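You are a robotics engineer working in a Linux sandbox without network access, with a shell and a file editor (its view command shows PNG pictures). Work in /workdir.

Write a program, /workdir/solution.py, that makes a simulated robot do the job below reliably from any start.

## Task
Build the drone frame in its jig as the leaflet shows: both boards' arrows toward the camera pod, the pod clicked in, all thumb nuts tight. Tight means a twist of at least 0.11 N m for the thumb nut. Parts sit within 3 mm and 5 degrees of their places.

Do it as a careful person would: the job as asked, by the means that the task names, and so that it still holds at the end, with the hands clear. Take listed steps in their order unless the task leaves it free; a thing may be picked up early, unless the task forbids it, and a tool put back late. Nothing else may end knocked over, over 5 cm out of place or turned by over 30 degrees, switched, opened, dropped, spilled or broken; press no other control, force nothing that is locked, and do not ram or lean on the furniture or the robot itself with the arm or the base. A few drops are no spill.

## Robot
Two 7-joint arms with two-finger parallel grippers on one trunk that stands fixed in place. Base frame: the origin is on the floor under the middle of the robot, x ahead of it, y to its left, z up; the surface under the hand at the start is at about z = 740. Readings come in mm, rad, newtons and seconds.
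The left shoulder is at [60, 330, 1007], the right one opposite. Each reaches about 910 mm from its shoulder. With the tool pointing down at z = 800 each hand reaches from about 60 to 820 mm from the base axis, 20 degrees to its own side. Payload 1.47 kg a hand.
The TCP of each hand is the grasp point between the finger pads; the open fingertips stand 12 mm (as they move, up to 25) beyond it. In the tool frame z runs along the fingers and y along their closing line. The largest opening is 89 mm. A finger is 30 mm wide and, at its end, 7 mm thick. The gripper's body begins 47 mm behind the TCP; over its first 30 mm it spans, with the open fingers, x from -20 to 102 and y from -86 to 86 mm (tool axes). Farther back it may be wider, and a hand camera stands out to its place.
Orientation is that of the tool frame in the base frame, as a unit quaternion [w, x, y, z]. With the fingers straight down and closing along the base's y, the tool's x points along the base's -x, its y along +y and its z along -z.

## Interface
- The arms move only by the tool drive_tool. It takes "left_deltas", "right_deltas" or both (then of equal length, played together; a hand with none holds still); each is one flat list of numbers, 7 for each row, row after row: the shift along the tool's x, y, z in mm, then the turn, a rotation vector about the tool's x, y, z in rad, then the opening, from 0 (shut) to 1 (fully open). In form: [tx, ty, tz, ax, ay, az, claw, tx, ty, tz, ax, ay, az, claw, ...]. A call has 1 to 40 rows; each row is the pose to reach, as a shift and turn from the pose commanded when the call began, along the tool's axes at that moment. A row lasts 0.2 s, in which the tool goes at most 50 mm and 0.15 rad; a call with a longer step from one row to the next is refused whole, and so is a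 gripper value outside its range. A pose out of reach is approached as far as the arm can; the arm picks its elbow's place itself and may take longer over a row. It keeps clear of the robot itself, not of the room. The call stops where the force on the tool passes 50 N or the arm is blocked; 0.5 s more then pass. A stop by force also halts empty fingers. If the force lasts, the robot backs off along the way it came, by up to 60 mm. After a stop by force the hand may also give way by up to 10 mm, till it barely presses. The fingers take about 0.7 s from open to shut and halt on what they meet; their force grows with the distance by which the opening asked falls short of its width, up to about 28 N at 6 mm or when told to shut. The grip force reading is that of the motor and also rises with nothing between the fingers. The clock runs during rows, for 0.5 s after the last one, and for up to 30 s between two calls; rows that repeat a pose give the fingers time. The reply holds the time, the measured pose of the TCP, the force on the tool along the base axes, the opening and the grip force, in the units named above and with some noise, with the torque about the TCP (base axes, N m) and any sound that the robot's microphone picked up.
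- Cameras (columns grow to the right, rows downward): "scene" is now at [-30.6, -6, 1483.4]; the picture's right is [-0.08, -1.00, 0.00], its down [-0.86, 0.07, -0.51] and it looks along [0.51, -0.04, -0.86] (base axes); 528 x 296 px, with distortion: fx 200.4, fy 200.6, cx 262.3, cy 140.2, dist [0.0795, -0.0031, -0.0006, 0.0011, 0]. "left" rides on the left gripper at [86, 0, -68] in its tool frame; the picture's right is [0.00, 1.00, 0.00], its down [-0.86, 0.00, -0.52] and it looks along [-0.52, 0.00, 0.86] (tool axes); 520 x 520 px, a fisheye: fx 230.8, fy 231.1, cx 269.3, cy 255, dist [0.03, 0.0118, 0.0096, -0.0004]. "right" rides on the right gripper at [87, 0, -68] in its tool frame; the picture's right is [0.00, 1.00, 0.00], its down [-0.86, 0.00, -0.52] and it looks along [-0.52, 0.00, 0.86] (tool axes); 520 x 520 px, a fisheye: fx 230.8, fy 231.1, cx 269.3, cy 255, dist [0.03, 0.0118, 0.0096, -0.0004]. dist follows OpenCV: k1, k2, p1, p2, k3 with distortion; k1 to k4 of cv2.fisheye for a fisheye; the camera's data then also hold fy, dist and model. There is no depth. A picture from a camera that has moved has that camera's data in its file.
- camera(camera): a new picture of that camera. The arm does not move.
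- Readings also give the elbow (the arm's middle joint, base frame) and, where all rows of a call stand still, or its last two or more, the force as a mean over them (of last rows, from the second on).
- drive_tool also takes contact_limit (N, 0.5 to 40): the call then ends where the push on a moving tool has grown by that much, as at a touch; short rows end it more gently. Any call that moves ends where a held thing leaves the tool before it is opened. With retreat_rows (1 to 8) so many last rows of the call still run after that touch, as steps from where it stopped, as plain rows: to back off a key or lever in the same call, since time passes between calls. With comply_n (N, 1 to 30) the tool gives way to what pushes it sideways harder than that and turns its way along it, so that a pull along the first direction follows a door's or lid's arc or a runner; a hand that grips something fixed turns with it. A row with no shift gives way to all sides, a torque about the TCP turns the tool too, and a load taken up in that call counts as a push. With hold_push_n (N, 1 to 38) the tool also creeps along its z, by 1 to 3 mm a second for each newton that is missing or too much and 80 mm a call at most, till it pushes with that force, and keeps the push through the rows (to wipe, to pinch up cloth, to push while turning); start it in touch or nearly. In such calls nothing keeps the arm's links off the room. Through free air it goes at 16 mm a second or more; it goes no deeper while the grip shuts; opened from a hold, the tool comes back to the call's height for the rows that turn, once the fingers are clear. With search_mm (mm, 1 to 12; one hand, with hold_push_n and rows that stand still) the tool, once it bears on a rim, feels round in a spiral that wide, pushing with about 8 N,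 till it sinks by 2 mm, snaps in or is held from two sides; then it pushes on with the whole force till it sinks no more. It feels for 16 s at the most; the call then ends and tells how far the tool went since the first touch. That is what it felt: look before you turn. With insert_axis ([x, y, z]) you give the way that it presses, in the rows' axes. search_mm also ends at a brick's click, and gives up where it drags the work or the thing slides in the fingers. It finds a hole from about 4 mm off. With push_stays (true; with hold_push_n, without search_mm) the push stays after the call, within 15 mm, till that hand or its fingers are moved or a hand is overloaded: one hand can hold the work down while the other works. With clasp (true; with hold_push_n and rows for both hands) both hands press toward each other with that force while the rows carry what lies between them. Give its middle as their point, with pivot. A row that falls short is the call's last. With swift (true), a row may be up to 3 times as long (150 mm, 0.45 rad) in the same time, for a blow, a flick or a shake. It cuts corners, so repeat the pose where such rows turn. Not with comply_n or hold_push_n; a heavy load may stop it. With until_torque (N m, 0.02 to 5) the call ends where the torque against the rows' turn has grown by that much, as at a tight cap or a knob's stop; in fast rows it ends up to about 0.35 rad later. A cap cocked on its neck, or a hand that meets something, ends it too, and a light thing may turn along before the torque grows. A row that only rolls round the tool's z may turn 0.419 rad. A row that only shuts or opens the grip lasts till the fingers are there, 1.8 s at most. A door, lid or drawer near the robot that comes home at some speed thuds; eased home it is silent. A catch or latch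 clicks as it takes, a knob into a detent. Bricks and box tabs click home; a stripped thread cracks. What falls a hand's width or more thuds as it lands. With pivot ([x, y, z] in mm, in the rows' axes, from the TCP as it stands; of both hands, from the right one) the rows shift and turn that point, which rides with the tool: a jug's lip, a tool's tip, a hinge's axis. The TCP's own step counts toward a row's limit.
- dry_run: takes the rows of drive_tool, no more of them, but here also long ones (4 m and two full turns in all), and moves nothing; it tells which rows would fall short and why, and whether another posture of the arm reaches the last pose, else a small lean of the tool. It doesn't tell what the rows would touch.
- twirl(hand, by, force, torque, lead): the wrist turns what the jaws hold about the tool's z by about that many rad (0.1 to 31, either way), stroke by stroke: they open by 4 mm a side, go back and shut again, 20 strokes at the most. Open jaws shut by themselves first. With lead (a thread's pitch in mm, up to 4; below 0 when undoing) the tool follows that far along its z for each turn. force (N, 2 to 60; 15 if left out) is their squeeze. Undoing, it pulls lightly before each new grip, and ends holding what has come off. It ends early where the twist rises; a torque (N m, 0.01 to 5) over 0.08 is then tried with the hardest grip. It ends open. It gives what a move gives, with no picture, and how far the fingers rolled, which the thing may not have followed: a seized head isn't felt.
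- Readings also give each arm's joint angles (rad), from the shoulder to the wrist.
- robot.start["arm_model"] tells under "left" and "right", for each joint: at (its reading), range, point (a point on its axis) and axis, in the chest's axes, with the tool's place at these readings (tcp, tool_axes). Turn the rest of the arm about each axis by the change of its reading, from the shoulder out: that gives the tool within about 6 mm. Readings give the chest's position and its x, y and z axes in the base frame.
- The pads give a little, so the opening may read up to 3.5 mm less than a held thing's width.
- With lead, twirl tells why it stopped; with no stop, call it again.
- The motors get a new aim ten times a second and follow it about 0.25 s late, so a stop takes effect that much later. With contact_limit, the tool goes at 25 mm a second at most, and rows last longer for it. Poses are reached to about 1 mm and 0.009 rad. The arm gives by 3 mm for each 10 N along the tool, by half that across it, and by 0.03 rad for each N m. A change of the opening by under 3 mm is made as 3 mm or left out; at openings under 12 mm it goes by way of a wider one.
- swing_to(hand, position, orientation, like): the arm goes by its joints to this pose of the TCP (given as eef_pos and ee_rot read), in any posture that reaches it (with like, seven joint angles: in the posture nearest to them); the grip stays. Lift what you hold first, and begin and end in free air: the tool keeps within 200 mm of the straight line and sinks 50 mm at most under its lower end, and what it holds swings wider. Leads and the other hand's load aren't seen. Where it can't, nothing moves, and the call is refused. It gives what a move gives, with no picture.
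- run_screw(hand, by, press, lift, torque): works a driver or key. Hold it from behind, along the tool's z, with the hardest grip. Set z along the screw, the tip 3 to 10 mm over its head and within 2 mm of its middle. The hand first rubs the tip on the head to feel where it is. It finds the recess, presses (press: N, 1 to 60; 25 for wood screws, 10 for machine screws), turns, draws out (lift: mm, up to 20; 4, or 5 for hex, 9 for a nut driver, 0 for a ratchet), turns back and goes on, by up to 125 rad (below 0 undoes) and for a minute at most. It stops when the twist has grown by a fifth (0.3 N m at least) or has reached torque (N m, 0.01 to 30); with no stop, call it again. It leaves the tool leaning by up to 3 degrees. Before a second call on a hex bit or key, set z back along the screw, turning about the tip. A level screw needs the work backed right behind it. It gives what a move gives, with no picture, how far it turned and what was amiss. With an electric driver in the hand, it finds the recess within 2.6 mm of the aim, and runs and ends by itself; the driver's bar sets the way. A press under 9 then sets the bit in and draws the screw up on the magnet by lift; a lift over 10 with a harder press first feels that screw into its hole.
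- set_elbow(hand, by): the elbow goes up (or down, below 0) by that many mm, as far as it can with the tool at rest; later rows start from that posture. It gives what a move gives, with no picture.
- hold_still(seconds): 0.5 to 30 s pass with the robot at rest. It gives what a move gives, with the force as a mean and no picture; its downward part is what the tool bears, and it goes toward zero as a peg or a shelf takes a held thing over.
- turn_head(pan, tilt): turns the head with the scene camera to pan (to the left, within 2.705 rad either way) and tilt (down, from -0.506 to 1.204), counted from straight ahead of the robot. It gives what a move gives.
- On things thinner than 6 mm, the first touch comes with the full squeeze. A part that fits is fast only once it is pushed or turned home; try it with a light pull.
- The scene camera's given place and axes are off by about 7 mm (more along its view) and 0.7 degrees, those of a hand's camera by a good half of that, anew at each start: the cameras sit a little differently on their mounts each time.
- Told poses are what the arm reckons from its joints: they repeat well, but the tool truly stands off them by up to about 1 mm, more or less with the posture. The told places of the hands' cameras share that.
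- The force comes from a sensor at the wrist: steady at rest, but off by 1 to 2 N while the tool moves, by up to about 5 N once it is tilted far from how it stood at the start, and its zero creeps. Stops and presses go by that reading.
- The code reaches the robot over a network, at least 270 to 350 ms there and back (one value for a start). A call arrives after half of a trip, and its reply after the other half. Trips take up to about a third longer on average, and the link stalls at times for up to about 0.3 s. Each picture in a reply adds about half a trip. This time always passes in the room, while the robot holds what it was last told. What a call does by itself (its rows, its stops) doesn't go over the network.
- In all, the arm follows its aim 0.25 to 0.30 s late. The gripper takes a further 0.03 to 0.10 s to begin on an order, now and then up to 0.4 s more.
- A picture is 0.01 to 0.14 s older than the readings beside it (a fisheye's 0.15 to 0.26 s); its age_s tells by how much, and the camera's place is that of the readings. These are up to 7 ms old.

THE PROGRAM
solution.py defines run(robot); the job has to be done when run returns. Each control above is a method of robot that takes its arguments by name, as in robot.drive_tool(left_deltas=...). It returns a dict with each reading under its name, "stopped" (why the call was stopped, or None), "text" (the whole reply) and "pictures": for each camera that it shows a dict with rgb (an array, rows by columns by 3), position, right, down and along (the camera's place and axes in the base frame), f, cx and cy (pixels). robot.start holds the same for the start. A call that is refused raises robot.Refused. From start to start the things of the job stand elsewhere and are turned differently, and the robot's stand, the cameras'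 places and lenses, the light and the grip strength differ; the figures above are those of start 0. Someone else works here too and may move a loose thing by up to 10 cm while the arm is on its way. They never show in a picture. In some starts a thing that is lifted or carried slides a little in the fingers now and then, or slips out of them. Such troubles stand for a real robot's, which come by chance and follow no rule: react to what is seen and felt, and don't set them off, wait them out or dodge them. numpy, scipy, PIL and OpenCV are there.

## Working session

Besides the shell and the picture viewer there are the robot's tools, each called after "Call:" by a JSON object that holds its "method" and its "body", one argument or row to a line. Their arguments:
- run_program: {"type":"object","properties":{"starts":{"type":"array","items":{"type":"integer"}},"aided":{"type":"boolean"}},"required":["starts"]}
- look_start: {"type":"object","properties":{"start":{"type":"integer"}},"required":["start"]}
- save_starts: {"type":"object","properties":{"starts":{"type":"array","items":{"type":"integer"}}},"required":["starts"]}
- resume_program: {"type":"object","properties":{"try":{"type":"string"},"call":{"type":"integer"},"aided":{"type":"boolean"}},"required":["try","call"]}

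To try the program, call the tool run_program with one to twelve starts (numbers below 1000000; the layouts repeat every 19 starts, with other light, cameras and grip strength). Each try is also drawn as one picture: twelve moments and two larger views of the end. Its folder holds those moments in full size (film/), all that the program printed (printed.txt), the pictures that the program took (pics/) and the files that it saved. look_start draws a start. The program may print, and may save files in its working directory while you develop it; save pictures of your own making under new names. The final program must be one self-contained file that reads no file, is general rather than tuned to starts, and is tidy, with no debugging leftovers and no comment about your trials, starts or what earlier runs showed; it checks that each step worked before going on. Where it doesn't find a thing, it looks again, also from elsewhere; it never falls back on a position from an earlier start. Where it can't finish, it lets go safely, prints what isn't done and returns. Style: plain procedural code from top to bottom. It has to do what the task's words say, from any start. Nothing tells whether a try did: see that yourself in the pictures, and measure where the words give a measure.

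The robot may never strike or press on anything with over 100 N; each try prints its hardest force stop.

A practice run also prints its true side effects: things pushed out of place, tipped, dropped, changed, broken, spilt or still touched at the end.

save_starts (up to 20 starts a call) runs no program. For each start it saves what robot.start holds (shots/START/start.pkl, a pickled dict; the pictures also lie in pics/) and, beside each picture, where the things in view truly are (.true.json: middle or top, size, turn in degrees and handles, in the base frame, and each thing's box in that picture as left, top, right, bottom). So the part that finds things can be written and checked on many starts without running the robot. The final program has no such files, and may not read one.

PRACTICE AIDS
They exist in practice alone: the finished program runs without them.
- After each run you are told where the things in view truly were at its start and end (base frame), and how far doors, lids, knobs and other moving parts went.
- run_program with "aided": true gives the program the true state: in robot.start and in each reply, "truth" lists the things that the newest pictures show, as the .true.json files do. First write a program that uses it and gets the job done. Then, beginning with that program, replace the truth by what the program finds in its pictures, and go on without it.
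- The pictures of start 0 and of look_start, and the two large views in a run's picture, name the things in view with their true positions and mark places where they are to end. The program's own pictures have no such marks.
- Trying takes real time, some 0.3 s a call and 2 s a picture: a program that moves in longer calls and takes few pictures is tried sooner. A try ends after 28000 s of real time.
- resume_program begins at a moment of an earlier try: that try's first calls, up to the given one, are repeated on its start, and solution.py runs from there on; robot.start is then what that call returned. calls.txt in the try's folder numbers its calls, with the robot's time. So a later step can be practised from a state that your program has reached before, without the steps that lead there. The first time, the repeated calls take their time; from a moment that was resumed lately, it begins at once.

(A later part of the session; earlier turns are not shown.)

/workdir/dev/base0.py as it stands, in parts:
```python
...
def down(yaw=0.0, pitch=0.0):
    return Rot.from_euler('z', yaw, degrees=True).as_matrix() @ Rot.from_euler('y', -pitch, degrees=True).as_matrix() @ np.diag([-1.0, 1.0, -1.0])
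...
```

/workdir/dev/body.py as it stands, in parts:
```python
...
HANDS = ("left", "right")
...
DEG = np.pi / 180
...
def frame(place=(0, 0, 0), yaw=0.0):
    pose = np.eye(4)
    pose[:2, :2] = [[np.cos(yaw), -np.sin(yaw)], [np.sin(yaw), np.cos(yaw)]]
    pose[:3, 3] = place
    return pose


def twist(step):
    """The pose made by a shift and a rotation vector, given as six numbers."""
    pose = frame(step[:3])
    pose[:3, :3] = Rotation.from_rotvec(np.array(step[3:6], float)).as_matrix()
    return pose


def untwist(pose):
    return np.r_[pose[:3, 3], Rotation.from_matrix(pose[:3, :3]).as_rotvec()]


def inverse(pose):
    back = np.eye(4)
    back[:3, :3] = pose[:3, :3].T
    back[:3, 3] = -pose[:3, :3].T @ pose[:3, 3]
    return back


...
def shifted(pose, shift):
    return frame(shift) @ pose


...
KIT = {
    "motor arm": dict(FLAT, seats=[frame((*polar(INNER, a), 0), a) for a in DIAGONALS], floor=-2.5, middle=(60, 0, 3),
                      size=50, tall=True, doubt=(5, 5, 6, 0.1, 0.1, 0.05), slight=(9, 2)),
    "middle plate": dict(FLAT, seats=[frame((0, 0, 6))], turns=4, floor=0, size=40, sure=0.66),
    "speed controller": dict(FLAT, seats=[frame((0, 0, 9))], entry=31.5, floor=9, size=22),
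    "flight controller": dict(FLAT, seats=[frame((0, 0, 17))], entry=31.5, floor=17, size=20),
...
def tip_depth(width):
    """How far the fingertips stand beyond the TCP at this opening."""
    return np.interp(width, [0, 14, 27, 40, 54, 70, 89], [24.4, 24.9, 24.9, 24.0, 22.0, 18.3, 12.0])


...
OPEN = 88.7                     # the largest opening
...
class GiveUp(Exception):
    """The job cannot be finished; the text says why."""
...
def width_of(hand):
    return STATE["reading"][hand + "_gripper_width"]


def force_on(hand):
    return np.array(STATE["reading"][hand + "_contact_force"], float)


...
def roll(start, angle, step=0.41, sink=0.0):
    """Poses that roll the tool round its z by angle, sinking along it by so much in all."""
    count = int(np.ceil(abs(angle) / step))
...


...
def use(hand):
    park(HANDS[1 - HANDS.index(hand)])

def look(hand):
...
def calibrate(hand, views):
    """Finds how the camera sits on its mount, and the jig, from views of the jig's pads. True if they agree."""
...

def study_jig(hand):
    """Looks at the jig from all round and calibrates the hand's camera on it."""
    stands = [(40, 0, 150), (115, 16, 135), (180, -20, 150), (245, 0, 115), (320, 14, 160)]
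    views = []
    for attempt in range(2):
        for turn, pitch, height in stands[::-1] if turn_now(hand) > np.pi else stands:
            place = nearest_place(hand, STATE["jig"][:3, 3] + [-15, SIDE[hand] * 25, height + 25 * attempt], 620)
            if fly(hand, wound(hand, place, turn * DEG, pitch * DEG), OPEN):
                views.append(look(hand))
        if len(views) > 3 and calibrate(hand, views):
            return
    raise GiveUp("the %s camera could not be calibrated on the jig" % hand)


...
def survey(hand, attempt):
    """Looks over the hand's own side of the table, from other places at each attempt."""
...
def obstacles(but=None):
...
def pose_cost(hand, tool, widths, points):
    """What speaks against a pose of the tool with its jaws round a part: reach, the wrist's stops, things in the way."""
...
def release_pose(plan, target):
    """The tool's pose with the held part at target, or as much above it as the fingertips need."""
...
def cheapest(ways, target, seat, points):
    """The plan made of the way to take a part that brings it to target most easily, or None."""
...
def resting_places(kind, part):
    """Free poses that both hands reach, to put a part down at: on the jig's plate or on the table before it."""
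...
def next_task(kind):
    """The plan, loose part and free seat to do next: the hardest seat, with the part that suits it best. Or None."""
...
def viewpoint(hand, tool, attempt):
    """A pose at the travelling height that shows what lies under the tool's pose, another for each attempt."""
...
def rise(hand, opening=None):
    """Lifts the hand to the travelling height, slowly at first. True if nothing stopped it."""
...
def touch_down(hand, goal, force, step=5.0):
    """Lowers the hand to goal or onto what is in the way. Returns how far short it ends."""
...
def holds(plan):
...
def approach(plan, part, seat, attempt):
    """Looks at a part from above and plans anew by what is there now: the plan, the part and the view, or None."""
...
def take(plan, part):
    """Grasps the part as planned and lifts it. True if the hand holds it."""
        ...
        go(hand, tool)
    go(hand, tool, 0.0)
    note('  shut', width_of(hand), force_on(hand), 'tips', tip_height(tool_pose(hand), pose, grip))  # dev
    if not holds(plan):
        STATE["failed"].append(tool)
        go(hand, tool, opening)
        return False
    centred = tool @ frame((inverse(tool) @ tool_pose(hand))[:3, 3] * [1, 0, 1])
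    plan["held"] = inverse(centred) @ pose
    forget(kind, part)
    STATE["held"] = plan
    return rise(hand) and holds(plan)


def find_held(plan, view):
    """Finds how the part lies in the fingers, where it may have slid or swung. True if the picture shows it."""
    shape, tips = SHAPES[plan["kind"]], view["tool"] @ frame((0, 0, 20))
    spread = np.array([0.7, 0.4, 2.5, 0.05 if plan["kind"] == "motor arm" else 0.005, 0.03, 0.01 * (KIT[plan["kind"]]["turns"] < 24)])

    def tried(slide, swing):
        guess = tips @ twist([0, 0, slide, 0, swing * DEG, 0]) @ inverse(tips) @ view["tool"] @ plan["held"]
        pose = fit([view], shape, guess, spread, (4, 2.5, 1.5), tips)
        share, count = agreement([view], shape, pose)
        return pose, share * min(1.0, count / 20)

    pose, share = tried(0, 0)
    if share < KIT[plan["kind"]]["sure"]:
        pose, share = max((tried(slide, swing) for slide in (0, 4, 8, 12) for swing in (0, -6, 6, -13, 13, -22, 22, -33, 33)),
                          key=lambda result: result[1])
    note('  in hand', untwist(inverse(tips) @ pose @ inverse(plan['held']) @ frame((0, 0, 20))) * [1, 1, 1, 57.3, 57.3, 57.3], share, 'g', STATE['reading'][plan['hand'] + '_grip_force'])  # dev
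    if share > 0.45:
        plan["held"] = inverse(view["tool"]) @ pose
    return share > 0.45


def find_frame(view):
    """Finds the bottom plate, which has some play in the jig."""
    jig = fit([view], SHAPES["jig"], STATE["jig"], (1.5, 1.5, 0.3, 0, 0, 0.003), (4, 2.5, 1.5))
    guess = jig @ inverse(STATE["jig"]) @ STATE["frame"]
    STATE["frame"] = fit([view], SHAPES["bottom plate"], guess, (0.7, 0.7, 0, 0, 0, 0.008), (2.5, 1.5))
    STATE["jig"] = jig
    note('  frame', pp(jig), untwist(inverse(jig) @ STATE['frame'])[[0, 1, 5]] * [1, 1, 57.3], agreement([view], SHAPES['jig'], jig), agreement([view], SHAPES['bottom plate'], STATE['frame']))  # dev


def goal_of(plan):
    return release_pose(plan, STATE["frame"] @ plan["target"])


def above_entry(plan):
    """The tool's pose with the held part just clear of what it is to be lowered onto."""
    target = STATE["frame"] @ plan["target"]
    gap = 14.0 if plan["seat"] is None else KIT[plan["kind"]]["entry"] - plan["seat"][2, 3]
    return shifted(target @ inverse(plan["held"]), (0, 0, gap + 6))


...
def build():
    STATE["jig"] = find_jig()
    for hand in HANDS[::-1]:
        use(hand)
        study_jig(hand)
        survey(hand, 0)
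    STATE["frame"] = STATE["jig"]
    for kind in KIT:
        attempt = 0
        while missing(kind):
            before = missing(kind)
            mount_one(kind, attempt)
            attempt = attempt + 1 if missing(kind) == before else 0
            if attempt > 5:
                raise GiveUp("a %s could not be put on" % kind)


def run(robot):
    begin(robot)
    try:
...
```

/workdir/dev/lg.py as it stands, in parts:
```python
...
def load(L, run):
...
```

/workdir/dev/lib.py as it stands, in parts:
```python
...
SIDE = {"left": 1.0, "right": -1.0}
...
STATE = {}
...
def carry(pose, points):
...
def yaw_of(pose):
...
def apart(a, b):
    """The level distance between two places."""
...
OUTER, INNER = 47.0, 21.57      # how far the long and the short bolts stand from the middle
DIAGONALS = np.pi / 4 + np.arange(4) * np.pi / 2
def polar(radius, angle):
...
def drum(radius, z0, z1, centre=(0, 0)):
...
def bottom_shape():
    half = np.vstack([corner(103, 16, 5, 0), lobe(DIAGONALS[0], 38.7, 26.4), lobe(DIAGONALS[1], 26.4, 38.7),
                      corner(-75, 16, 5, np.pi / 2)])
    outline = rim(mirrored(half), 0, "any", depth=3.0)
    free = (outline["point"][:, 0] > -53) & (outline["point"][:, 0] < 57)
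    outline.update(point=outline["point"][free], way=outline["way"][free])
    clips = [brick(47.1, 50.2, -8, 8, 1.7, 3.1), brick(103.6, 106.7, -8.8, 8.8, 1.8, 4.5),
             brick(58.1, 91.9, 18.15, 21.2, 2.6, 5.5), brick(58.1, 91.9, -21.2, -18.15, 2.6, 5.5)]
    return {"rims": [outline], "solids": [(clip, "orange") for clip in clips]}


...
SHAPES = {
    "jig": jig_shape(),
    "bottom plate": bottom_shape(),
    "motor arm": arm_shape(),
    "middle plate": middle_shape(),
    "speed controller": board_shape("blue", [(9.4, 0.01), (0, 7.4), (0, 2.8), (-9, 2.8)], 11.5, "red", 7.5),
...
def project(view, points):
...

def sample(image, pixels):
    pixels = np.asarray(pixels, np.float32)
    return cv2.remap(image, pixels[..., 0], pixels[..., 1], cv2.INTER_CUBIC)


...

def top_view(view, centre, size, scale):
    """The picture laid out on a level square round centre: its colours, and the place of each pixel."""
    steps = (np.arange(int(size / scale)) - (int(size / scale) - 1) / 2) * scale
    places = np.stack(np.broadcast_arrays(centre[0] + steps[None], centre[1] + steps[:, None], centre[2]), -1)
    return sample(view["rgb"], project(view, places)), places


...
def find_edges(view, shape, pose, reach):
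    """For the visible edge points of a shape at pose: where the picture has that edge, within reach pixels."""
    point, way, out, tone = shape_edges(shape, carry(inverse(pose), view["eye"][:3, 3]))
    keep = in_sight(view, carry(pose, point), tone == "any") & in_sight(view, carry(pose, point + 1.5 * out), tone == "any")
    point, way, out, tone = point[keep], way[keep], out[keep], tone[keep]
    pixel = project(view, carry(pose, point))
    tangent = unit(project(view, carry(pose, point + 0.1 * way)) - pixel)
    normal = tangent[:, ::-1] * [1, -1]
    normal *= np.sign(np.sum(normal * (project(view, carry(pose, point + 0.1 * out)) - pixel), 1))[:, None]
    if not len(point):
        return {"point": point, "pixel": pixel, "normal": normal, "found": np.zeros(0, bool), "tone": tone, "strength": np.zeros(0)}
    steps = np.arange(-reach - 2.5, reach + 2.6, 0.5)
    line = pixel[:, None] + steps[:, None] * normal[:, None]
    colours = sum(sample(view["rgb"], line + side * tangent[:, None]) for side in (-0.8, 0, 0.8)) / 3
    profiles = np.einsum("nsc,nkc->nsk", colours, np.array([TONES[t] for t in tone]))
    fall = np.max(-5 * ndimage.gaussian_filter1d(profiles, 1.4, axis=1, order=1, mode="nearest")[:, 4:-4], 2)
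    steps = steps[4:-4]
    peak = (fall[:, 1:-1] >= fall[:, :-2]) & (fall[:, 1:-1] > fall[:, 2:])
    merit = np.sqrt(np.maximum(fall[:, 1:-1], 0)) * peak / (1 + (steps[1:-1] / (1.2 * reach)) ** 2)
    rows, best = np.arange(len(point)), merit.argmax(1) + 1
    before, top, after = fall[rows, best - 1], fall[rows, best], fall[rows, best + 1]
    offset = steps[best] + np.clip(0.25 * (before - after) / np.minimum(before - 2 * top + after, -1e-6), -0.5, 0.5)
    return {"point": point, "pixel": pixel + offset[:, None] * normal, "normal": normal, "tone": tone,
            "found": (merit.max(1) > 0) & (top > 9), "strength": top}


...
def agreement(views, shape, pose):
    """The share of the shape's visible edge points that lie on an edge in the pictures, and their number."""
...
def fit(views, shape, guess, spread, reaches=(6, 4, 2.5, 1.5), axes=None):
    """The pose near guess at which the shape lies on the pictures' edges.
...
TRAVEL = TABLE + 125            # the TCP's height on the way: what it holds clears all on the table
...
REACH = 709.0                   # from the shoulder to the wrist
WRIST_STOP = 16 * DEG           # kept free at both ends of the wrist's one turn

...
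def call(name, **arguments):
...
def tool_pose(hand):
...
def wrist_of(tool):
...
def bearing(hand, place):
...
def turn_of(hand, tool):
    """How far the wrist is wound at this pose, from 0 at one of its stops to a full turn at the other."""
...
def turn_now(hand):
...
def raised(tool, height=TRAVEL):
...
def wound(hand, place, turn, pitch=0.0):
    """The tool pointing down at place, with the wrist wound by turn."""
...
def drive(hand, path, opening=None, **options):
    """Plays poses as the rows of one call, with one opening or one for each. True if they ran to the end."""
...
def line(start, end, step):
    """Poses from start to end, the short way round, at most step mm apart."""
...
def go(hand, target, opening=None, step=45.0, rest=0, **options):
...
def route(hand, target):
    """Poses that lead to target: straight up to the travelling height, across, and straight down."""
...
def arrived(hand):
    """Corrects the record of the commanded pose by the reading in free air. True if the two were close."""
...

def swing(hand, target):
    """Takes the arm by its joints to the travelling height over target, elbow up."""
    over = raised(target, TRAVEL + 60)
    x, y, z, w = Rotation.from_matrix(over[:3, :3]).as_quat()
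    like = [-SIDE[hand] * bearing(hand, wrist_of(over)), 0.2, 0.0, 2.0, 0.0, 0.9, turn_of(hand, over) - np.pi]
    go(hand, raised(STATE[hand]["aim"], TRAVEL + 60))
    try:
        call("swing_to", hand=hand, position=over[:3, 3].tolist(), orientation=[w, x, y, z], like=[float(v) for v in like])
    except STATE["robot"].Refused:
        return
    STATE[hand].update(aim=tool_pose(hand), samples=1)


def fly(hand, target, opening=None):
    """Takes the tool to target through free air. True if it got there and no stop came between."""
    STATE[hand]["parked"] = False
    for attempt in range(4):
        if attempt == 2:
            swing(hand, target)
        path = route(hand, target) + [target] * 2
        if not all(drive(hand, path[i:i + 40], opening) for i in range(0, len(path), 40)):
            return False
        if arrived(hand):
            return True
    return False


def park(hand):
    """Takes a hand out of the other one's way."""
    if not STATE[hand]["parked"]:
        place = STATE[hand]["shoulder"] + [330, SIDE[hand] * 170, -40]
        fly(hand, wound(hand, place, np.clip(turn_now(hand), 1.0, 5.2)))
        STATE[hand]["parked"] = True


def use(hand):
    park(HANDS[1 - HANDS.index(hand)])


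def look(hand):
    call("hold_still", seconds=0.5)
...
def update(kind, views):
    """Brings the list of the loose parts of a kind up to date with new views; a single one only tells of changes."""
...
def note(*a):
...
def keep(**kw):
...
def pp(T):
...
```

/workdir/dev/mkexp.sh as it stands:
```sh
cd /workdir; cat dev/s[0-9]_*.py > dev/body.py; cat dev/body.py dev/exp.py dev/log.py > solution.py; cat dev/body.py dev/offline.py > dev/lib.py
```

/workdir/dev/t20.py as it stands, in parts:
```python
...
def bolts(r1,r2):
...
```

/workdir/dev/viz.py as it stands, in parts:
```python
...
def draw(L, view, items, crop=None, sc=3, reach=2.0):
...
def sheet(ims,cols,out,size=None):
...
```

View /workdir/tmp/a.png

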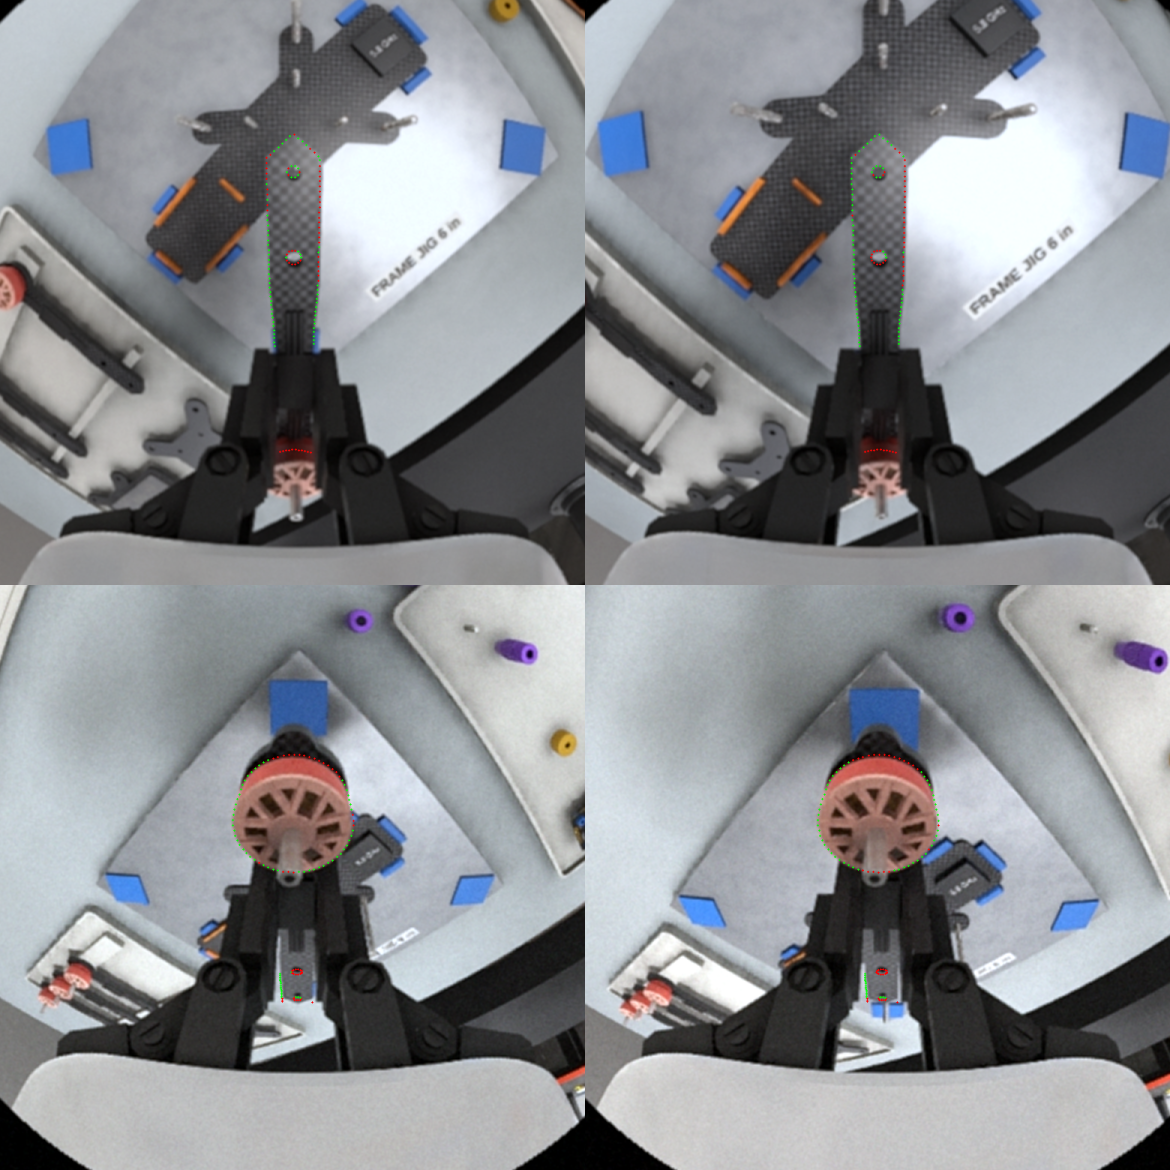

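```bash
cd /workdir/dev; python3 - <<'EOF'
s=open('s4_motion.py').read()
old=s[s.index('def swing('):s.index('def park(')]
new='''def swing(hand, target):
    """Takes the arm by its joints to well above target, with its elbow upright. False if it finds no way."""
    over = raised(target, TRAVEL + 50)
    x, y, z, w = Rotation.from_matrix(over[:3, :3]).as_quat()
    out = apart(wrist_of(over), STATE[hand]["shoulder"]) - UPRIGHT
    like = [-SIDE[hand] * bearing(hand, wrist_of(over)), out / 300, 0, 2.2 - out / 260, 0, 0.95, turn_of(hand, over) - np.pi]
    if STATE[hand]["aim"][2, 3] < TRAVEL + 45:
        go(hand, raised(STATE[hand]["aim"], TRAVEL + 50), step=30)
    try:
        call("swing_to", hand=hand, position=over[:3, 3].tolist(), orientation=[w, x, y, z], like=[float(v) for v in like])
    except STATE["robot"].Refused:
        note('swing refused', hand, np.array(STATE['reading'][hand + '_joint angles']))  # dev
        return False
    STATE[hand].update(aim=tool_pose(hand), samples=1)
    return True


def straighten(hand, target):
    """Brings an arm whose elbow has drifted aside back upright on its way to target, if need be from a plain posture."""
    if not swing(hand, target):
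        shoulder, now = STATE[hand]["shoulder"], STATE[hand]["aim"]
        place = (*shoulder[:2] + polar(UPRIGHT, bearing(hand, now[:3, 3])), TRAVEL + 50)
        drive(hand, route(hand, wound(hand, place, turn_now(hand)))[:40])
        call("set_elbow", hand=hand, by=300)
        swing(hand, tool_pose(hand))


def fly(hand, target, opening=None):
    """Takes the tool to target through free air. True if it got there and no stop came between."""
    STATE[hand]["parked"] = False
    joints = STATE["reading"][hand + "_joint angles"]
    far = apart(STATE[hand]["aim"][:3, 3], target[:3, 3]) > 120
    drifted = far and not STATE["held"] and (abs(joints[2]) > 0.6 or abs(joints[4]) > 0.45)
    for attempt in range(4):
        if attempt == 2 or (attempt == 0 and drifted):
            straighten(hand, target)
        path = route(hand, target) + [target] * 2
        if not all(drive(hand, path[i:i + 40], opening) for i in range(0, len(path), 40)):
            return False
        if arrived(hand):
            return True
        note('not arrived', hand, pp(target), pp(tool_pose(hand)), np.array(STATE['reading'][hand + '_joint angles']))  # dev
    return False


'''
s=s.replace(old,new)
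s=s.replace('''WRIST_STOP =''','''UPRIGHT = 445.0                 # how far out the wrist is when the upper arm stands upright
WRIST_STOP =''',1)
open('s4_motion.py','w').write(s)

s=open('s3_vision.py').read()
s=s.replace('''    point, way, out, tone = point[keep], way[keep], out[keep], tone[keep]
    pixel''','''    if "cover" in view and len(point):
        keep &= carry(pose, point)[:, 2] > sample(view["cover"], project(view, carry(pose, point))[None], cv2.INTER_NEAREST)[0]
    point, way, out, tone = point[keep], way[keep], out[keep], tone[keep]
    pixel''')
s=s.replace('''def sample(image, pixels):
    pixels = np.asarray(pixels, np.float32)
    return cv2.remap(image, pixels[..., 0], pixels[..., 1], cv2.INTER_CUBIC)''','''def sample(image, pixels, method=cv2.INTER_CUBIC):
    pixels = np.asarray(pixels, np.float32)
    return cv2.remap(image, pixels[..., 0], pixels[..., 1], method)''')
s=s.replace('''def top_view(''','''def covered(view, parts):
    """The view with a map of how high these parts, given by kind and pose, stand at each of its pixels."""
    cover = np.zeros(view["rgb"].shape[:2], np.float32)
    pieces = [carry(pose, corners) for kind, pose in parts for corners, _ in SHAPES[kind]["solids"]]
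    pieces += [carry(pose, np.vstack([line["point"] for line in SHAPES[kind]["rims"]])) for kind, pose in parts if SHAPES[kind]["rims"]]
    for points in sorted(pieces, key=lambda points: points[:, 2].max()):
        cv2.fillConvexPoly(cover, cv2.convexHull(np.round(project(view, points)).astype(np.int32)), float(points[:, 2].max()))
    return dict(view, cover=cv2.dilate(cover, np.ones((7, 7))))


def top_view(''')
open('s3_vision.py','w').write(s)

s=open('s2_shapes.py').read()
s=s.replace('''    return {"rims": [outline], "solids": [(clip, "orange") for clip in clips]}''','''    bolts = [drum(size, 0, top, polar(radius, a)) for a in DIAGONALS for size, top, radius in ((2, 50.3, OUTER), (1.5, 30.5, INNER))]
    return {"rims": [outline], "solids": [(clip, "orange") for clip in clips] + [(bolt, "light") for bolt in bolts]}''')
open('s2_shapes.py','w').write(s)
EOF
sh mkexp.sh; cat > t22.py <<'EOF'
import lib as L, lg, viz, numpy as np, sys, cv2, time
ims=[]
for r in sys.argv[1:]:
    log,views=lg.load(L,'/workdir/runs/'+r); mounted=[]; F=None
    for i,e in enumerate(log):
        if e.get('what')=='put':
            p=e['plan']; F=e['jig'] if F is None else F
            ns=sorted(n for n in views if n<=e['n'])[-2:]+sorted(n for n in views if n>e['n'])[:1]; out='%s %s %s'%(r[-2:],p['kind'][:9],p['hand'][0])
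            if p['seat'] is None: continue
            for k,n in enumerate(ns):
                v=views[n]
                if k==2: mounted.append((p['kind'],p['seat']))
                c=L.covered(v,[(a,F@b) for a,b in mounted]+[(p['kind'],v['tool']@p['held'])]*(k<2))
                F=L.fit([c],L.SHAPES['bottom plate'],F,(1.2,1.2,0,0,0,0.012),(3,2,1.5))
                a=L.agreement([c],L.SHAPES['bottom plate'],F)
                out+=' | %6.1f %6.1f %5.1f %.2f %3d'%(F[0,3],F[1,3],np.degrees(L.yaw_of(F)),*a)
                if k==0: ims.append(viz.draw(L,c,[('bottom plate',F)],sc=2,crop=250))
            print(out)
viz.sheet(ims[-6:],3,'/workdir/tmp/a.png')
EOF
python3 t22.py 017_start43 017_start48
```

```text
43 motor arm l |  630.0  -50.4  90.3 0.76 463 |  629.9  -50.3  90.3 0.73 456 |  631.1  -49.7  90.5 0.78 493
43 motor arm r |  631.1  -49.5  90.3 0.71 383 |  631.0  -49.6  90.2 0.62 348 |  631.2  -49.5  90.3 0.74 409
43 motor arm l |  631.2  -49.1  90.3 0.84 373 |  631.2  -49.1  90.3 0.78 380 |  631.4  -49.5  90.4 0.82 409
48 motor arm l |  628.5  101.3  89.9 1.00  16 |  628.4  101.4  89.8 1.00  22 |  628.0  101.4  90.3 0.72 211
48 motor arm l |  628.5  101.1  90.2 0.89 198 |  628.5  101.4  90.3 0.91 159 |  628.4  101.1  90.0 0.95 310
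48 motor arm l |  628.8  101.4  90.0 0.92 375 |  628.6  101.3  90.1 0.87 371 |  629.0  101.6  90.0 0.90 409
48 motor arm l |  628.3  101.3  90.1 0.87 172 |  627.9  101.4  89.6 0.86 147 |  628.2  101.5  89.7 0.81 299
48 middle pl l |  628.6  101.9  89.6 0.78 135 |  628.7  102.5  89.7 0.69  80 |  628.4  101.8  89.8 0.82 365
48 speed con l |  628.4  102.2  89.9 0.68 214 |  628.6  102.4  89.9 0.73 206 |  628.3  101.9  89.8 0.77 338
48 flight co l |  628.1  101.6  89.7 0.76 276 |  627.7  101.9  89.7 0.75 273 |  628.4  101.7  89.9 0.68 325
48 camera po l |  628.6  101.9  90.1 0.75 243 |  629.0  101.8  90.2 0.57 203
```

```bash
cd /workdir/dev; python3 - <<'EOF'
s=open('s8_work.py').read()
s=s[:s.index('def find_held(')]
s=s.replace('''    plan["held"] = inverse(centred) @ pose
''','''    plan["held"] = plan["taken"] = inverse(centred) @ pose
''')
s+='''def find_held(plan, view):
    """Finds how the part lies in the fingers, where it may have slid or swung. True if the picture shows it."""
    kind, tips = plan["kind"], view["tool"] @ frame((0, 0, 20))
    spread = (0.7, 0.4, 2.5, 0.04 if kind == "motor arm" else 0.005, 0.015, 0.01 * (KIT[kind]["turns"] < 24))

    def tried(slide, swing):
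        guess = tips @ twist([0, 0, slide, 0, swing * DEG, 0]) @ inverse(tips) @ view["tool"] @ plan["taken"]
        pose = fit([view], SHAPES[kind], guess, spread, (4, 2.5, 1.5), tips)
        share, count = agreement([view], SHAPES[kind], pose)
        return pose, share * min(1.0, count / 20)

    pose, share = tried(0, 0)
    if share < KIT[kind]["sure"]:
        slipped = max((tried(slide, swing) for slide in (0, 4, 8, 12) for swing in (0, -4, 4, -9, 9, -15, 15, -22, 22, -31, 31)),
                      key=lambda result: result[1])
        pose, share = slipped if slipped[1] > share + 0.08 else (pose, share)
    note('  in hand', untwist(inverse(tips) @ pose @ inverse(plan['taken']) @ frame((0, 0, 20))) * [1, 1, 1, 57.3, 57.3, 57.3], share, 'g', STATE['reading'][plan['hand'] + '_grip_force'])  # dev
    if share > 0.45:
        plan["held"] = inverse(view["tool"]) @ pose
    return share > 0.45


def find_frame(views):
    """Finds the bottom plate, which has some play in the jig, by what shows of it and of its bolts."""
    parts, plan = [(kind, STATE["frame"] @ seat) for kind, seat in STATE["mounted"]], STATE["held"]
    views = [covered(view, parts + ([(plan["kind"], view["tool"] @ plan["held"])] if plan else [])) for view in views]
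    STATE["frame"] = fit(views, SHAPES["bottom plate"], STATE["frame"], (1.2, 1.2, 0, 0, 0, 0.012), (3, 2, 1.5))
    note('  frame', untwist(inverse(STATE['jig']) @ STATE['frame'])[[0, 1, 5]] * [1, 1, 57.3], agreement(views, SHAPES['bottom plate'], STATE['frame']))  # dev


def goal_of(plan):
    return release_pose(plan, STATE["frame"] @ plan["target"])


def above_entry(plan):
    """The tool's pose with the held part just clear of what it is to be lowered onto."""
    gap = 14.0 if plan["seat"] is None else KIT[plan["kind"]]["entry"] - plan["seat"][2, 3]
    return shifted(STATE["frame"] @ plan["target"] @ inverse(plan["held"]), (0, 0, gap + 6))


def feasible(plan):
    return pose_cost(plan["hand"], goal_of(plan), plan["grip"]["widths"], obstacles()) < 40


def redirect(plan, seat):
    """Plans anew for the part as it lies in the fingers: to the seat if one is given and it can be done, else to rest."""
    points, kind = obstacles(), plan["kind"]
    best = None if seat is None else cheapest([dict(plan, cost=0.0)], STATE["frame"] @ seat, seat, points)
    for held in (plan["held"], plan["taken"]):
        if best is None or best["cost"] > 40:
            rests = [cheapest([dict(plan, cost=0.0, held=held)], place, None, points) for place in resting_places(kind, None)]
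            best = min(filter(None, rests), key=lambda rest: rest["cost"], default=None)
    plan.update(best or dict(seat=None, held=plan["taken"], target=inverse(STATE["frame"]) @ plan["part"]))
    note('  redirected', 'rest' * (plan['seat'] is None), pp(goal_of(plan)))  # dev


def press_down(hand, force, rows=4, **options):
    drive(hand, [STATE[hand]["aim"]] * rows, hold_push_n=force, insert_axis=(-STATE[hand]["aim"][2, :3]).tolist(), **options)


def line_up(plan):
    """Carries the held part to just above its target, checking how it lies in the fingers. True if it is there."""
    hand = plan["hand"]
    for over in (raised(goal_of(plan)), None, None):
        if not fly(hand, above_entry(plan) if over is None else over) or not holds(plan):
            return False
        view = look(hand)
        seen = holds(plan) and find_held(plan, view)
        if over is not None:
            find_frame([view])
        if plan["seat"] is None:
            return holds(plan) and (feasible(plan) or not seen) and fly(hand, above_entry(plan))
        if not seen or not feasible(plan):
            return False
        if np.linalg.norm(untwist(inverse(STATE[hand]["aim"]) @ above_entry(plan)) * [1, 1, 1, 50, 50, 50]) < 3:
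            break
    keep(what='put', plan={k: v for k, v in plan.items() if k != 'view'}, frame=STATE['frame'], jig=STATE['jig'])  # dev
    return go(hand, above_entry(plan), step=3)


def click_in(plan):
    """Pushes the pod into its clips. True once it has clicked."""
    hand, goal, STATE["heard"] = plan["hand"], goal_of(plan), ""
    if touch_down(hand, shifted(goal, (0, 0, -3)), 12, 3) > 5.5 and "snap" not in STATE["heard"]:
        press_down(hand, 12, search_mm=3)
        note('  pod search', tool_pose(hand)[:3, 3] - goal[:3, 3], force_on(hand), STATE['heard'], STATE['reading']['stopped'])  # dev
    for force in (18, 26, 34):
        if "snap" not in STATE["heard"]:
            press_down(hand, force, 10)
        note('  pod', force, tool_pose(hand)[:3, 3] - goal[:3, 3], force_on(hand), STATE['heard'])  # dev
    return "snap" in STATE["heard"]


def lower(plan):
    """Lowers the held part onto its target, feeling for the holes if it lands on the bolts' tips. True if it is down."""
    kind, hand, goal = plan["kind"], plan["hand"], goal_of(plan)
    if plan["seat"] is None:
        touch_down(hand, goal, 6, 4)
        return holds(plan)
    if kind == "camera pod":
        return click_in(plan)
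    allowed = min(14.0, (above_entry(plan)[2, 3] - 8.5 - goal[2, 3]) / 2)
    short = touch_down(hand, goal, 10, 4)
    note('  down', tool_pose(hand)[:3, 3] - goal[:3, 3], force_on(hand), 'T' * bool(STATE['reading']['stopped']))  # dev
    if short > allowed and holds(plan):
        press_down(hand, 8, search_mm=3)
        short = tool_pose(hand)[2, 3] - goal[2, 3]
        note('  search', tool_pose(hand)[:3, 3] - goal[:3, 3], force_on(hand), STATE['reading']['stopped'])  # dev
    return holds(plan) and short < allowed


def deliver(plan):
    """Puts the held part on its seat, or else down at rest, and lets it go. False if it is lost on the way."""
    hand = plan["hand"]
    for attempt in range(5):
        if line_up(plan) and lower(plan):
            go(hand, STATE[hand]["aim"], plan["grip"]["widths"][2])
            STATE["held"] = None
            rise(hand)
            return True
        if not holds(plan) or not rise(hand) and not holds(plan):
            return False
        redirect(plan, plan["seat"] if attempt < 2 else None)
    raise GiveUp("the %s could not be put down" % plan["kind"])


def mount_one(kind, attempt):
    task = next_task(kind)
    if task is None:
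        for hand in HANDS:
            survey(hand, 1 + attempt)
        return
    plan, part, seat = task
    plan = approach(plan, part, seat, attempt)
    if plan is None:
        return
    hand = plan["hand"]
    if take(plan, part) and deliver(plan):
        target = STATE["frame"] @ plan["target"]
        if plan["seat"] is None:
            STATE["loose"][kind].append(target)
        else:
            STATE["mounted"].append((kind, seat))
            view = look(hand)
            find_frame([view])
            target = STATE["frame"] @ plan["target"]
            pose = fit([view], SHAPES[kind], target, (0.6, 0.6, 3, 0.01, 0.01, 0.04 * (KIT[kind]["turns"] < 24)))
            note('  seated', untwist(inverse(target) @ pose) * [1, 1, 1, 57.3, 57.3, 57.3], agreement([view], SHAPES[kind], pose))  # dev
    else:
        note('  LOST' if STATE['held'] else '  NOT TAKEN', pp(tool_pose(hand)), STATE['reading']['stopped'])  # dev
        lost, STATE["held"] = STATE["held"], None
        rise(hand)
        if lost:
            fly(hand, viewpoint(hand, STATE[hand]["aim"], 0), OPEN)
            update(kind, [look(hand)])
'''
open('s8_work.py','w').write(s)
s=open('s5_jig.py').read()
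s=s.replace('''        if len(views) > 3 and calibrate(hand, views):
            return
''','''        if len(views) > 3 and calibrate(hand, views):
            return views
''')
open('s5_jig.py','w').write(s)
s=open('s9_run.py').read()
s=s.replace('''        study_jig(hand)
        survey(hand, 0)
    STATE["frame"] = STATE["jig"]
''','''        views = study_jig(hand)
        STATE["frame"] = STATE["jig"]
        find_frame(views)
        survey(hand, 0)
''')
s=s.replace('''                raise GiveUp("a %s could not be put on" % kind)
''','''                raise GiveUp("a %s could not be put on" % kind)
    keep(what='built', state={k: v for k, v in STATE.items() if k not in ('robot', 'reading', 'held')})  # dev
    for number in (0, 2, 1, 3):
        tighten(KIT["thumb nut"]["seats"][number], number)
''')
open('s9_run.py','w').write(s)
EOF
cat > exp.py <<'EOF'


def mz(hand):
    return -STATE['reading'][hand + '_ft_torque'][2]
def tighten(seat, number):
    if number: return
    place = (STATE["frame"] @ seat)[:3, 3]
    hand = min(HANDS, key=lambda hand: apart(STATE[hand]["shoulder"], place))
    use(hand)
    first = np.pi + SIDE[hand] * (np.pi - WRIST_STOP - 0.03)
    fly(hand, wound(hand, (*place[:2], TRAVEL), first), 24)
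    view = look(hand); find_frame([view])
    target = STATE['frame'] @ seat
    pose = fit([view], SHAPES['thumb nut'], target, (0.6, 0.6, 1, 0, 0, 0))
    note('nut', pose[:3, 3] - target[:3, 3], agreement([view], SHAPES['thumb nut'], pose))
    tool = wound(hand, (*(pose[:2, 3] + target[:2, 3]) / 2, STATE['frame'][2, 3] + 45.5 + tip_depth(16)), first)
    fly(hand, shifted(tool, (0, 0, 14)))
    note('short', touch_down(hand, tool, 6))
    total = 0
    for stroke in range(9):
        go(hand, tool, 0.0); m0 = mz(hand); f0 = force_on(hand)
        if stroke < 4:
            ok = drive(hand, roll(tool, 5.6, sink=0.62 + (stroke == 0)), until_torque=0.06)
            note('stroke', stroke, ok, 'w', width_of(hand), m0, mz(hand), f0, force_on(hand), STATE['reading']['stopped'], STATE['heard'][-30:])
        else:
            ok = drive(hand, roll(tool, 5.6, 0.2, sink=0.62), until_torque=0.04)
            note('slow', stroke, ok, 'w', width_of(hand), m0, mz(hand), f0, force_on(hand), STATE['reading']['stopped'], STATE['heard'][-30:])
        turned_by = abs(turn_now(hand) - first); total += turned_by
        note('  turned', turned_by, total)
        if not ok:
            for k in range(14):
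                if turned_by + 0.08 * (k + 1) > 5.7: break
                drive(hand, roll(STATE[hand]['aim'], 0.08))
                note('   step', abs(turn_now(hand) - first), mz(hand) - m0, force_on(hand), STATE['heard'][-30:])
                if mz(hand) - m0 > 0.3: break
            if mz(hand) - m0 > 0.1:
                go(hand, STATE[hand]['aim'], 24); rise(hand); break
        go(hand, STATE[hand]['aim'], 24)
        back = roll(STATE[hand]['aim'], -abs(turn_now(hand) - first))
        drive(hand, back[:-1] + [tool])
    for hand in HANDS: park(hand)
EOF
sh mkexp.sh; python3 -m pyflakes body.py 2>/dev/null | grep -v "note\|keep\|'pp'" | head
```

```text
(no output)
```

Call:
{"method": "run_program", "body": {
  "starts": [38,39,43,48]
}}

```text
start 38: the program crashed; ended at 866 s after 470 calls; force stops 1, the hardest at 50 N; side effects: kf nut1 is still touched; picture: runs/019_start38/film.png
truly, at the start (base frame, mm): motor arm middle [459.0, 372.0, 772.0], turned 0.0 degrees; motor arm middle [459.0, 314.0, 772.0], turned 0.0 degrees; motor arm middle [586.0, 238.0, 759.0], turned -73.0 degrees; motor arm middle [459.0, 198.0, 772.0], turned 0.0 degrees; middle plate middle [318.0, 215.0, 755.0], turned -90.0 degrees; top plate middle [318.0, 332.0, 756.0], turned -90.0 degrees; speed controller middle [318.0, -210.0, 757.0], turned -90.0 degrees; flight controller middle [318.0, -292.0, 757.0], turned -90.0 degrees; spacer middle [554.0, -316.0, 754.0], turned -164.0 degrees; spacer middle [508.0, -143.0, 754.0], turned -92.0 degrees; spacer middle [587.0, -167.0, 754.0], turned -20.0 degrees; spacer middle [607.0, -214.0, 754.0], turned -113.0 degrees; thumb nut middle [255.0, -242.0, 745.0], turned -139.0 degrees; thumb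 nut middle [405.0, -145.0, 745.0], turned -20.0 degrees; thumb nut middle [420.0, -277.0, 751.0], turned 47.0 degrees; thumb nut middle [406.0, -342.0, 751.0], turned -34.0 degrees
truly, at the end (base frame, mm): motor arm middle [373.0, -58.0, 772.0], turned -136.0 degrees; motor arm middle [489.0, 59.0, 772.0], turned 45.0 degrees; motor arm middle [372.0, 58.0, 772.0], turned 135.0 degrees; motor arm middle [489.0, -58.0, 772.0], turned -45.0 degrees; middle plate middle [431.0, 0.0, 760.0], turned 90.0 degrees; top plate middle [432.0, -19.0, 793.0], turned -90.0 degrees; spacer middle [399.0, -34.0, 776.0], turned -84.0 degrees; spacer middle [398.0, 32.0, 776.0], turned -161.0 degrees; spacer middle [465.0, -33.0, 776.0], turned -81.0 degrees; spacer middle [465.0, 32.0, 776.0], turned -9.0 degrees; thumb nut middle [431.0, 9.0, 845.0], turned -50.0 degrees; thumb nut middle [438.0, -1.0, 801.0], turned 90.0 degrees; thumb nut middle [420.0, -277.0, 751.0], turned 47.0 degrees; thumb nut middle [406.0, -342.0, 751.0], turned -34.0 degrees; camera pod middle [431.0, 73.0, 774.0], turned -90.0 degrees; bottom plate middle [431.0, 13.0, 776.0], turned -90.0 degrees
real 1541 s, began 09:29:11
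Traceback (most recent call last):
  File "solution.py", line 1555, in run
    _run(_Logged(robot))
    ~~~~^^^^^^^^^^^^^^^^
  File "solution.py", line 1464, in run
    build()
    ~~~~~^^
  File "solution.py", line 1452, in build
    mount_one(kind, attempt)
    ~~~~~~~~~^^^^^^^^^^^^^^^
  File "solution.py", line 1418, in mount_one
    if take(plan, part) and deliver(plan):
                            ~~~~~~~^^^^^^
  File "solution.py", line 1396, in deliver
    if line_up(plan) and lower(plan):
                         ~~~~~^^^^^^
  File "solution.py", line 1386, in lower
    press_down(hand, 8, search_mm=3)
    ~~~~~~~~~~^^^^^^^^^^^^^^^^^^^^^^
  File "solution.py", line 1338, in press_down
    drive(hand, [STATE[hand]["aim"]] * rows, hold_push_n=force, insert_axis=(-STATE[hand]["aim"][2, :3]).tolist(), **options)
    ~~~~~^^^^^^^^^^^^^^^^^^^^^^^^^^^^^^^^^^^^^^^^^^^^^^^^^^^^^^^^^^^^^^^^^^^^^^^^^^^^^^^^^^^^^^^^^^^^^^^^^^^^^^^^^^^^^^^^^^^^
  File "solution.py", line 586, in drive
    stopped = call("drive_tool", **{hand + "_deltas": rows}, **options)["stopped"]
              ~~~~^^^^^^^^^^^^^^^^^^^^^^^^^^^^^^^^^^^^^^^^^^^^^^^^^^^^^
  File "solution.py", line 520, in call
    STATE["reading"] = getattr(STATE["robot"], name)(**arguments)
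                       ~~~~~~~~~~~~~~~~~~~~~~~~~~~~~^^^^^^^^^^^^^
  File "solution.py", line 1526, in f
    r = getattr(self._r, name)(**kw)
Refused: leave out or mend insert_axis

start 39: the program crashed; ended at 744 s after 424 calls; force stops 0; side effects: none; picture: runs/019_start39/film.png
truly, at the start (base frame, mm): motor arm middle [564.0, 275.0, 772.0], turned -4.0 degrees; motor arm middle [560.0, 217.0, 772.0], turned -4.0 degrees; motor arm middle [556.0, 159.0, 772.0], turned -4.0 degrees; motor arm middle [568.0, 74.0, 772.0], turned 21.0 degrees; middle plate middle [412.0, 128.0, 755.0], turned -94.0 degrees; top plate middle [420.0, 244.0, 756.0], turned -94.0 degrees; speed controller middle [418.0, -310.0, 757.0], turned -90.0 degrees; flight controller middle [418.0, -392.0, 757.0], turned -90.0 degrees; spacer middle [638.0, -248.0, 754.0], turned 132.0 degrees; spacer middle [656.0, -452.0, 754.0], turned -8.0 degrees; spacer middle [574.0, -304.0, 759.0], turned 97.0 degrees; spacer middle [638.0, -284.0, 754.0], turned 96.0 degrees; thumb nut middle [497.0, -308.0, 751.0], turned 75.0 degrees; thumb nut middle [344.0, -487.0, 745.0], turned -84.0 degrees; thumb nut middle [521.0, -547.0, 745.0], turned 114.0 degrees; thumb nut middle [360.0, -356.0, 745.0], turned 120.0 degrees
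truly, at the end (base frame, mm): motor arm middle [588.0, -42.0, 772.0], turned 45.0 degrees; motor arm middle [472.0, -41.0, 772.0], turned 134.0 degrees; motor arm middle [472.0, -159.0, 772.0], turned -135.0 degrees; motor arm middle [588.0, -159.0, 772.0], turned -45.0 degrees; middle plate middle [530.0, -100.0, 760.0], turned 180.0 degrees; top plate middle [530.0, -119.0, 793.0], turned -90.0 degrees; speed controller middle [529.0, -102.0, 766.0], turned -90.0 degrees; spacer middle [497.0, -68.0, 776.0], turned -120.0 degrees; spacer middle [562.0, -67.0, 776.0], turned 121.0 degrees; spacer middle [563.0, -134.0, 776.0], turned 19.0 degrees; thumb nut middle [497.0, -308.0, 751.0], turned 75.0 degrees; thumb nut middle [492.0, -32.0, 757.0], turned -86.0 degrees; camera pod middle [530.0, -27.0, 774.0], turned -90.0 degrees; bottom plate middle [530.0, -87.0, 776.0], turned -90.0 degrees; frame jig middle [530.0, -100.0, 747.0], turned -90.0 degrees; large kit tray middle [499.0, 192.0, 747.0], turned -94.0 degrees
real 1207 s, began 09:29:10
Traceback (most recent call last):
  File "solution.py", line 1555, in run
    _run(_Logged(robot))
    ~~~~^^^^^^^^^^^^^^^^
  File "solution.py", line 1464, in run
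    build()
    ~~~~~^^
  File "solution.py", line 1452, in build
    mount_one(kind, attempt)
    ~~~~~~~~~^^^^^^^^^^^^^^^
  File "solution.py", line 1414, in mount_one
    plan = approach(plan, part, seat, attempt)
  File "solution.py", line 1229, in approach
    fly(hand, viewpoint(hand, plan["tool"], attempt), OPEN)
    ~~~^^^^^^^^^^^^^^^^^^^^^^^^^^^^^^^^^^^^^^^^^^^^^^^^^^^^
  File "solution.py", line 698, in fly
    if not all(drive(hand, path[i:i + 40], opening) for i in range(0, len(path), 40)):
           ~~~^^^^^^^^^^^^^^^^^^^^^^^^^^^^^^^^^^^^^^^^^^^^^^^^^^^^^^^^^^^^^^^^^^^^^^^
  File "solution.py", line 698, in <genexpr>
    if not all(drive(hand, path[i:i + 40], opening) for i in range(0, len(path), 40)):
               ~~~~~^^^^^^^^^^^^^^^^^^^^^^^^^^^^^^^
  File "solution.py", line 586, in drive
    stopped = call("drive_tool", **{hand + "_deltas": rows}, **options)["stopped"]
              ~~~~^^^^^^^^^^^^^^^^^^^^^^^^^^^^^^^^^^^^^^^^^^^^^^^^^^^^^
  File "solution.py", line 520, in call
    STATE["reading"] = getattr(STATE["robot"], name)(**arguments)
                       ~~~~~~~~~~~~~~~~~~~~~~~~~~~~~^^^^^^^^^^^^^
  File "solution.py", line 1526, in f
    r = getattr(self._r, name)(**kw)
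Refused: row 1 steps farther than a row can; nothing moved

start 43: the program ran to its end; ended at 856 s after 467 calls; force stops 0; side effects: kf spacer4 is still touched; picture: runs/019_start43/film.png
truly, at the start (base frame, mm): motor arm middle [659.0, 322.0, 772.0], turned 0.0 degrees; motor arm middle [659.0, 264.0, 772.0], turned 0.0 degrees; motor arm middle [659.0, 206.0, 772.0], turned 0.0 degrees; motor arm middle [772.0, 112.0, 767.0], turned 27.0 degrees; middle plate middle [518.0, 165.0, 755.0], turned -90.0 degrees; top plate middle [518.0, 282.0, 756.0], turned -90.0 degrees; speed controller middle [524.0, -248.0, 757.0], turned -88.0 degrees; flight controller middle [526.0, -330.0, 757.0], turned -88.0 degrees; spacer middle [681.0, -230.0, 759.0], turned -74.0 degrees; spacer middle [684.0, -330.0, 759.0], turned -110.0 degrees; spacer middle [802.0, -355.0, 754.0], turned -83.0 degrees; thumb nut middle [590.0, -431.0, 745.0], turned -61.0 degrees; thumb nut middle [570.0, -216.0, 751.0], turned -136.0 degrees; thumb nut middle [522.0, -432.0, 745.0], turned 154.0 degrees; thumb nut middle [705.0, -435.0, 745.0], turned -93.0 degrees; camera pod middle [605.0, -335.0, 766.0], turned 82.0 degrees
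truly, at the end (base frame, mm): motor arm middle [571.0, 9.0, 772.0], turned 135.0 degrees; motor arm middle [572.0, -108.0, 772.0], turned -133.0 degrees; motor arm middle [688.0, -107.0, 772.0], turned -44.0 degrees; motor arm middle [688.0, 9.0, 772.0], turned 45.0 degrees; middle plate middle [629.0, -48.0, 760.0], turned 0.0 degrees; top plate middle [518.0, 282.0, 756.0], turned -90.0 degrees; speed controller middle [628.0, -50.0, 766.0], turned -90.0 degrees; flight controller middle [629.0, -49.0, 774.0], turned -90.0 degrees; spacer middle [597.0, -16.0, 776.0], turned 56.0 degrees; spacer middle [662.0, -15.0, 776.0], turned -120.0 degrees; spacer middle [832.0, -217.0, 754.0], turned 164.0 degrees; spacer middle [625.0, -50.0, 836.0], turned 103.0 degrees; thumb nut middle [590.0, -431.0, 745.0], turned -61.0 degrees; thumb nut middle [570.0, -216.0, 751.0], turned -136.0 degrees; thumb nut middle [522.0, -432.0, 745.0], turned 154.0 degrees; thumb nut middle [705.0, -435.0, 745.0], turned -93.0 degrees
Not done: the spacer could not be put down
real 1444 s, began 09:29:10

start 48: the program ran to its end; ended at 401 s after 229 calls; force stops 3, the hardest at 50 N; side effects: none; picture: runs/019_start48/film.png
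truly, at the start (base frame, mm): motor arm middle [805.0, 447.0, 759.0], turned 79.0 degrees; motor arm middle [685.0, 431.0, 772.0], turned 5.0 degrees; motor arm middle [691.0, 373.0, 772.0], turned 5.0 degrees; motor arm middle [774.0, 313.0, 772.0], turned -159.0 degrees; middle plate middle [553.0, 319.0, 755.0], turned -85.0 degrees; top plate middle [543.0, 435.0, 756.0], turned -85.0 degrees; speed controller middle [518.0, -110.0, 757.0], turned -90.0 degrees; flight controller middle [518.0, -192.0, 757.0], turned -90.0 degrees; spacer middle [753.0, -200.0, 754.0], turned -147.0 degrees; spacer middle [667.0, -215.0, 759.0], turned -68.0 degrees; spacer middle [756.0, -62.0, 754.0], turned 73.0 degrees; thumb nut middle [520.0, -281.0, 745.0], turned 82.0 degrees; thumb nut middle [607.0, -143.0, 751.0], turned 93.0 degrees; thumb nut middle [450.0, -42.0, 745.0], turned -87.0 degrees; thumb nut middle [614.0, -91.0, 751.0], turned 137.0 degrees; camera pod middle [445.0, -228.0, 762.0], turned 20.0 degrees
truly, at the end (base frame, mm): motor arm middle [687.0, 159.0, 772.0], turned 45.0 degrees; motor arm middle [571.0, 159.0, 772.0], turned 135.0 degrees; motor arm middle [688.0, 43.0, 772.0], turned -45.0 degrees; motor arm middle [571.0, 42.0, 772.0], turned -135.0 degrees; middle plate middle [460.0, 120.0, 741.0], turned 86.0 degrees; top plate middle [543.0, 435.0, 756.0], turned -85.0 degrees; speed controller middle [518.0, -110.0, 757.0], turned -90.0 degrees; flight controller middle [518.0, -192.0, 757.0], turned -90.0 degrees; spacer middle [753.0, -200.0, 754.0], turned -147.0 degrees; spacer middle [771.0, -104.0, 754.0], turned -8.0 degrees; spacer middle [667.0, -215.0, 759.0], turned -68.0 degrees; spacer middle [756.0, -62.0, 754.0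], turned 73.0 degrees; thumb nut middle [520.0, -281.0, 745.0], turned 82.0 degrees; thumb nut middle [607.0, -143.0, 751.0], turned 93.0 degrees; thumb nut middle [450.0, -42.0, 745.0], turned -87.0 degrees; thumb nut middle [614.0, -91.0, 751.0], turned 137.0 degrees
Not done: a middle plate could not be put on
real 614 s, began 09:29:10
```

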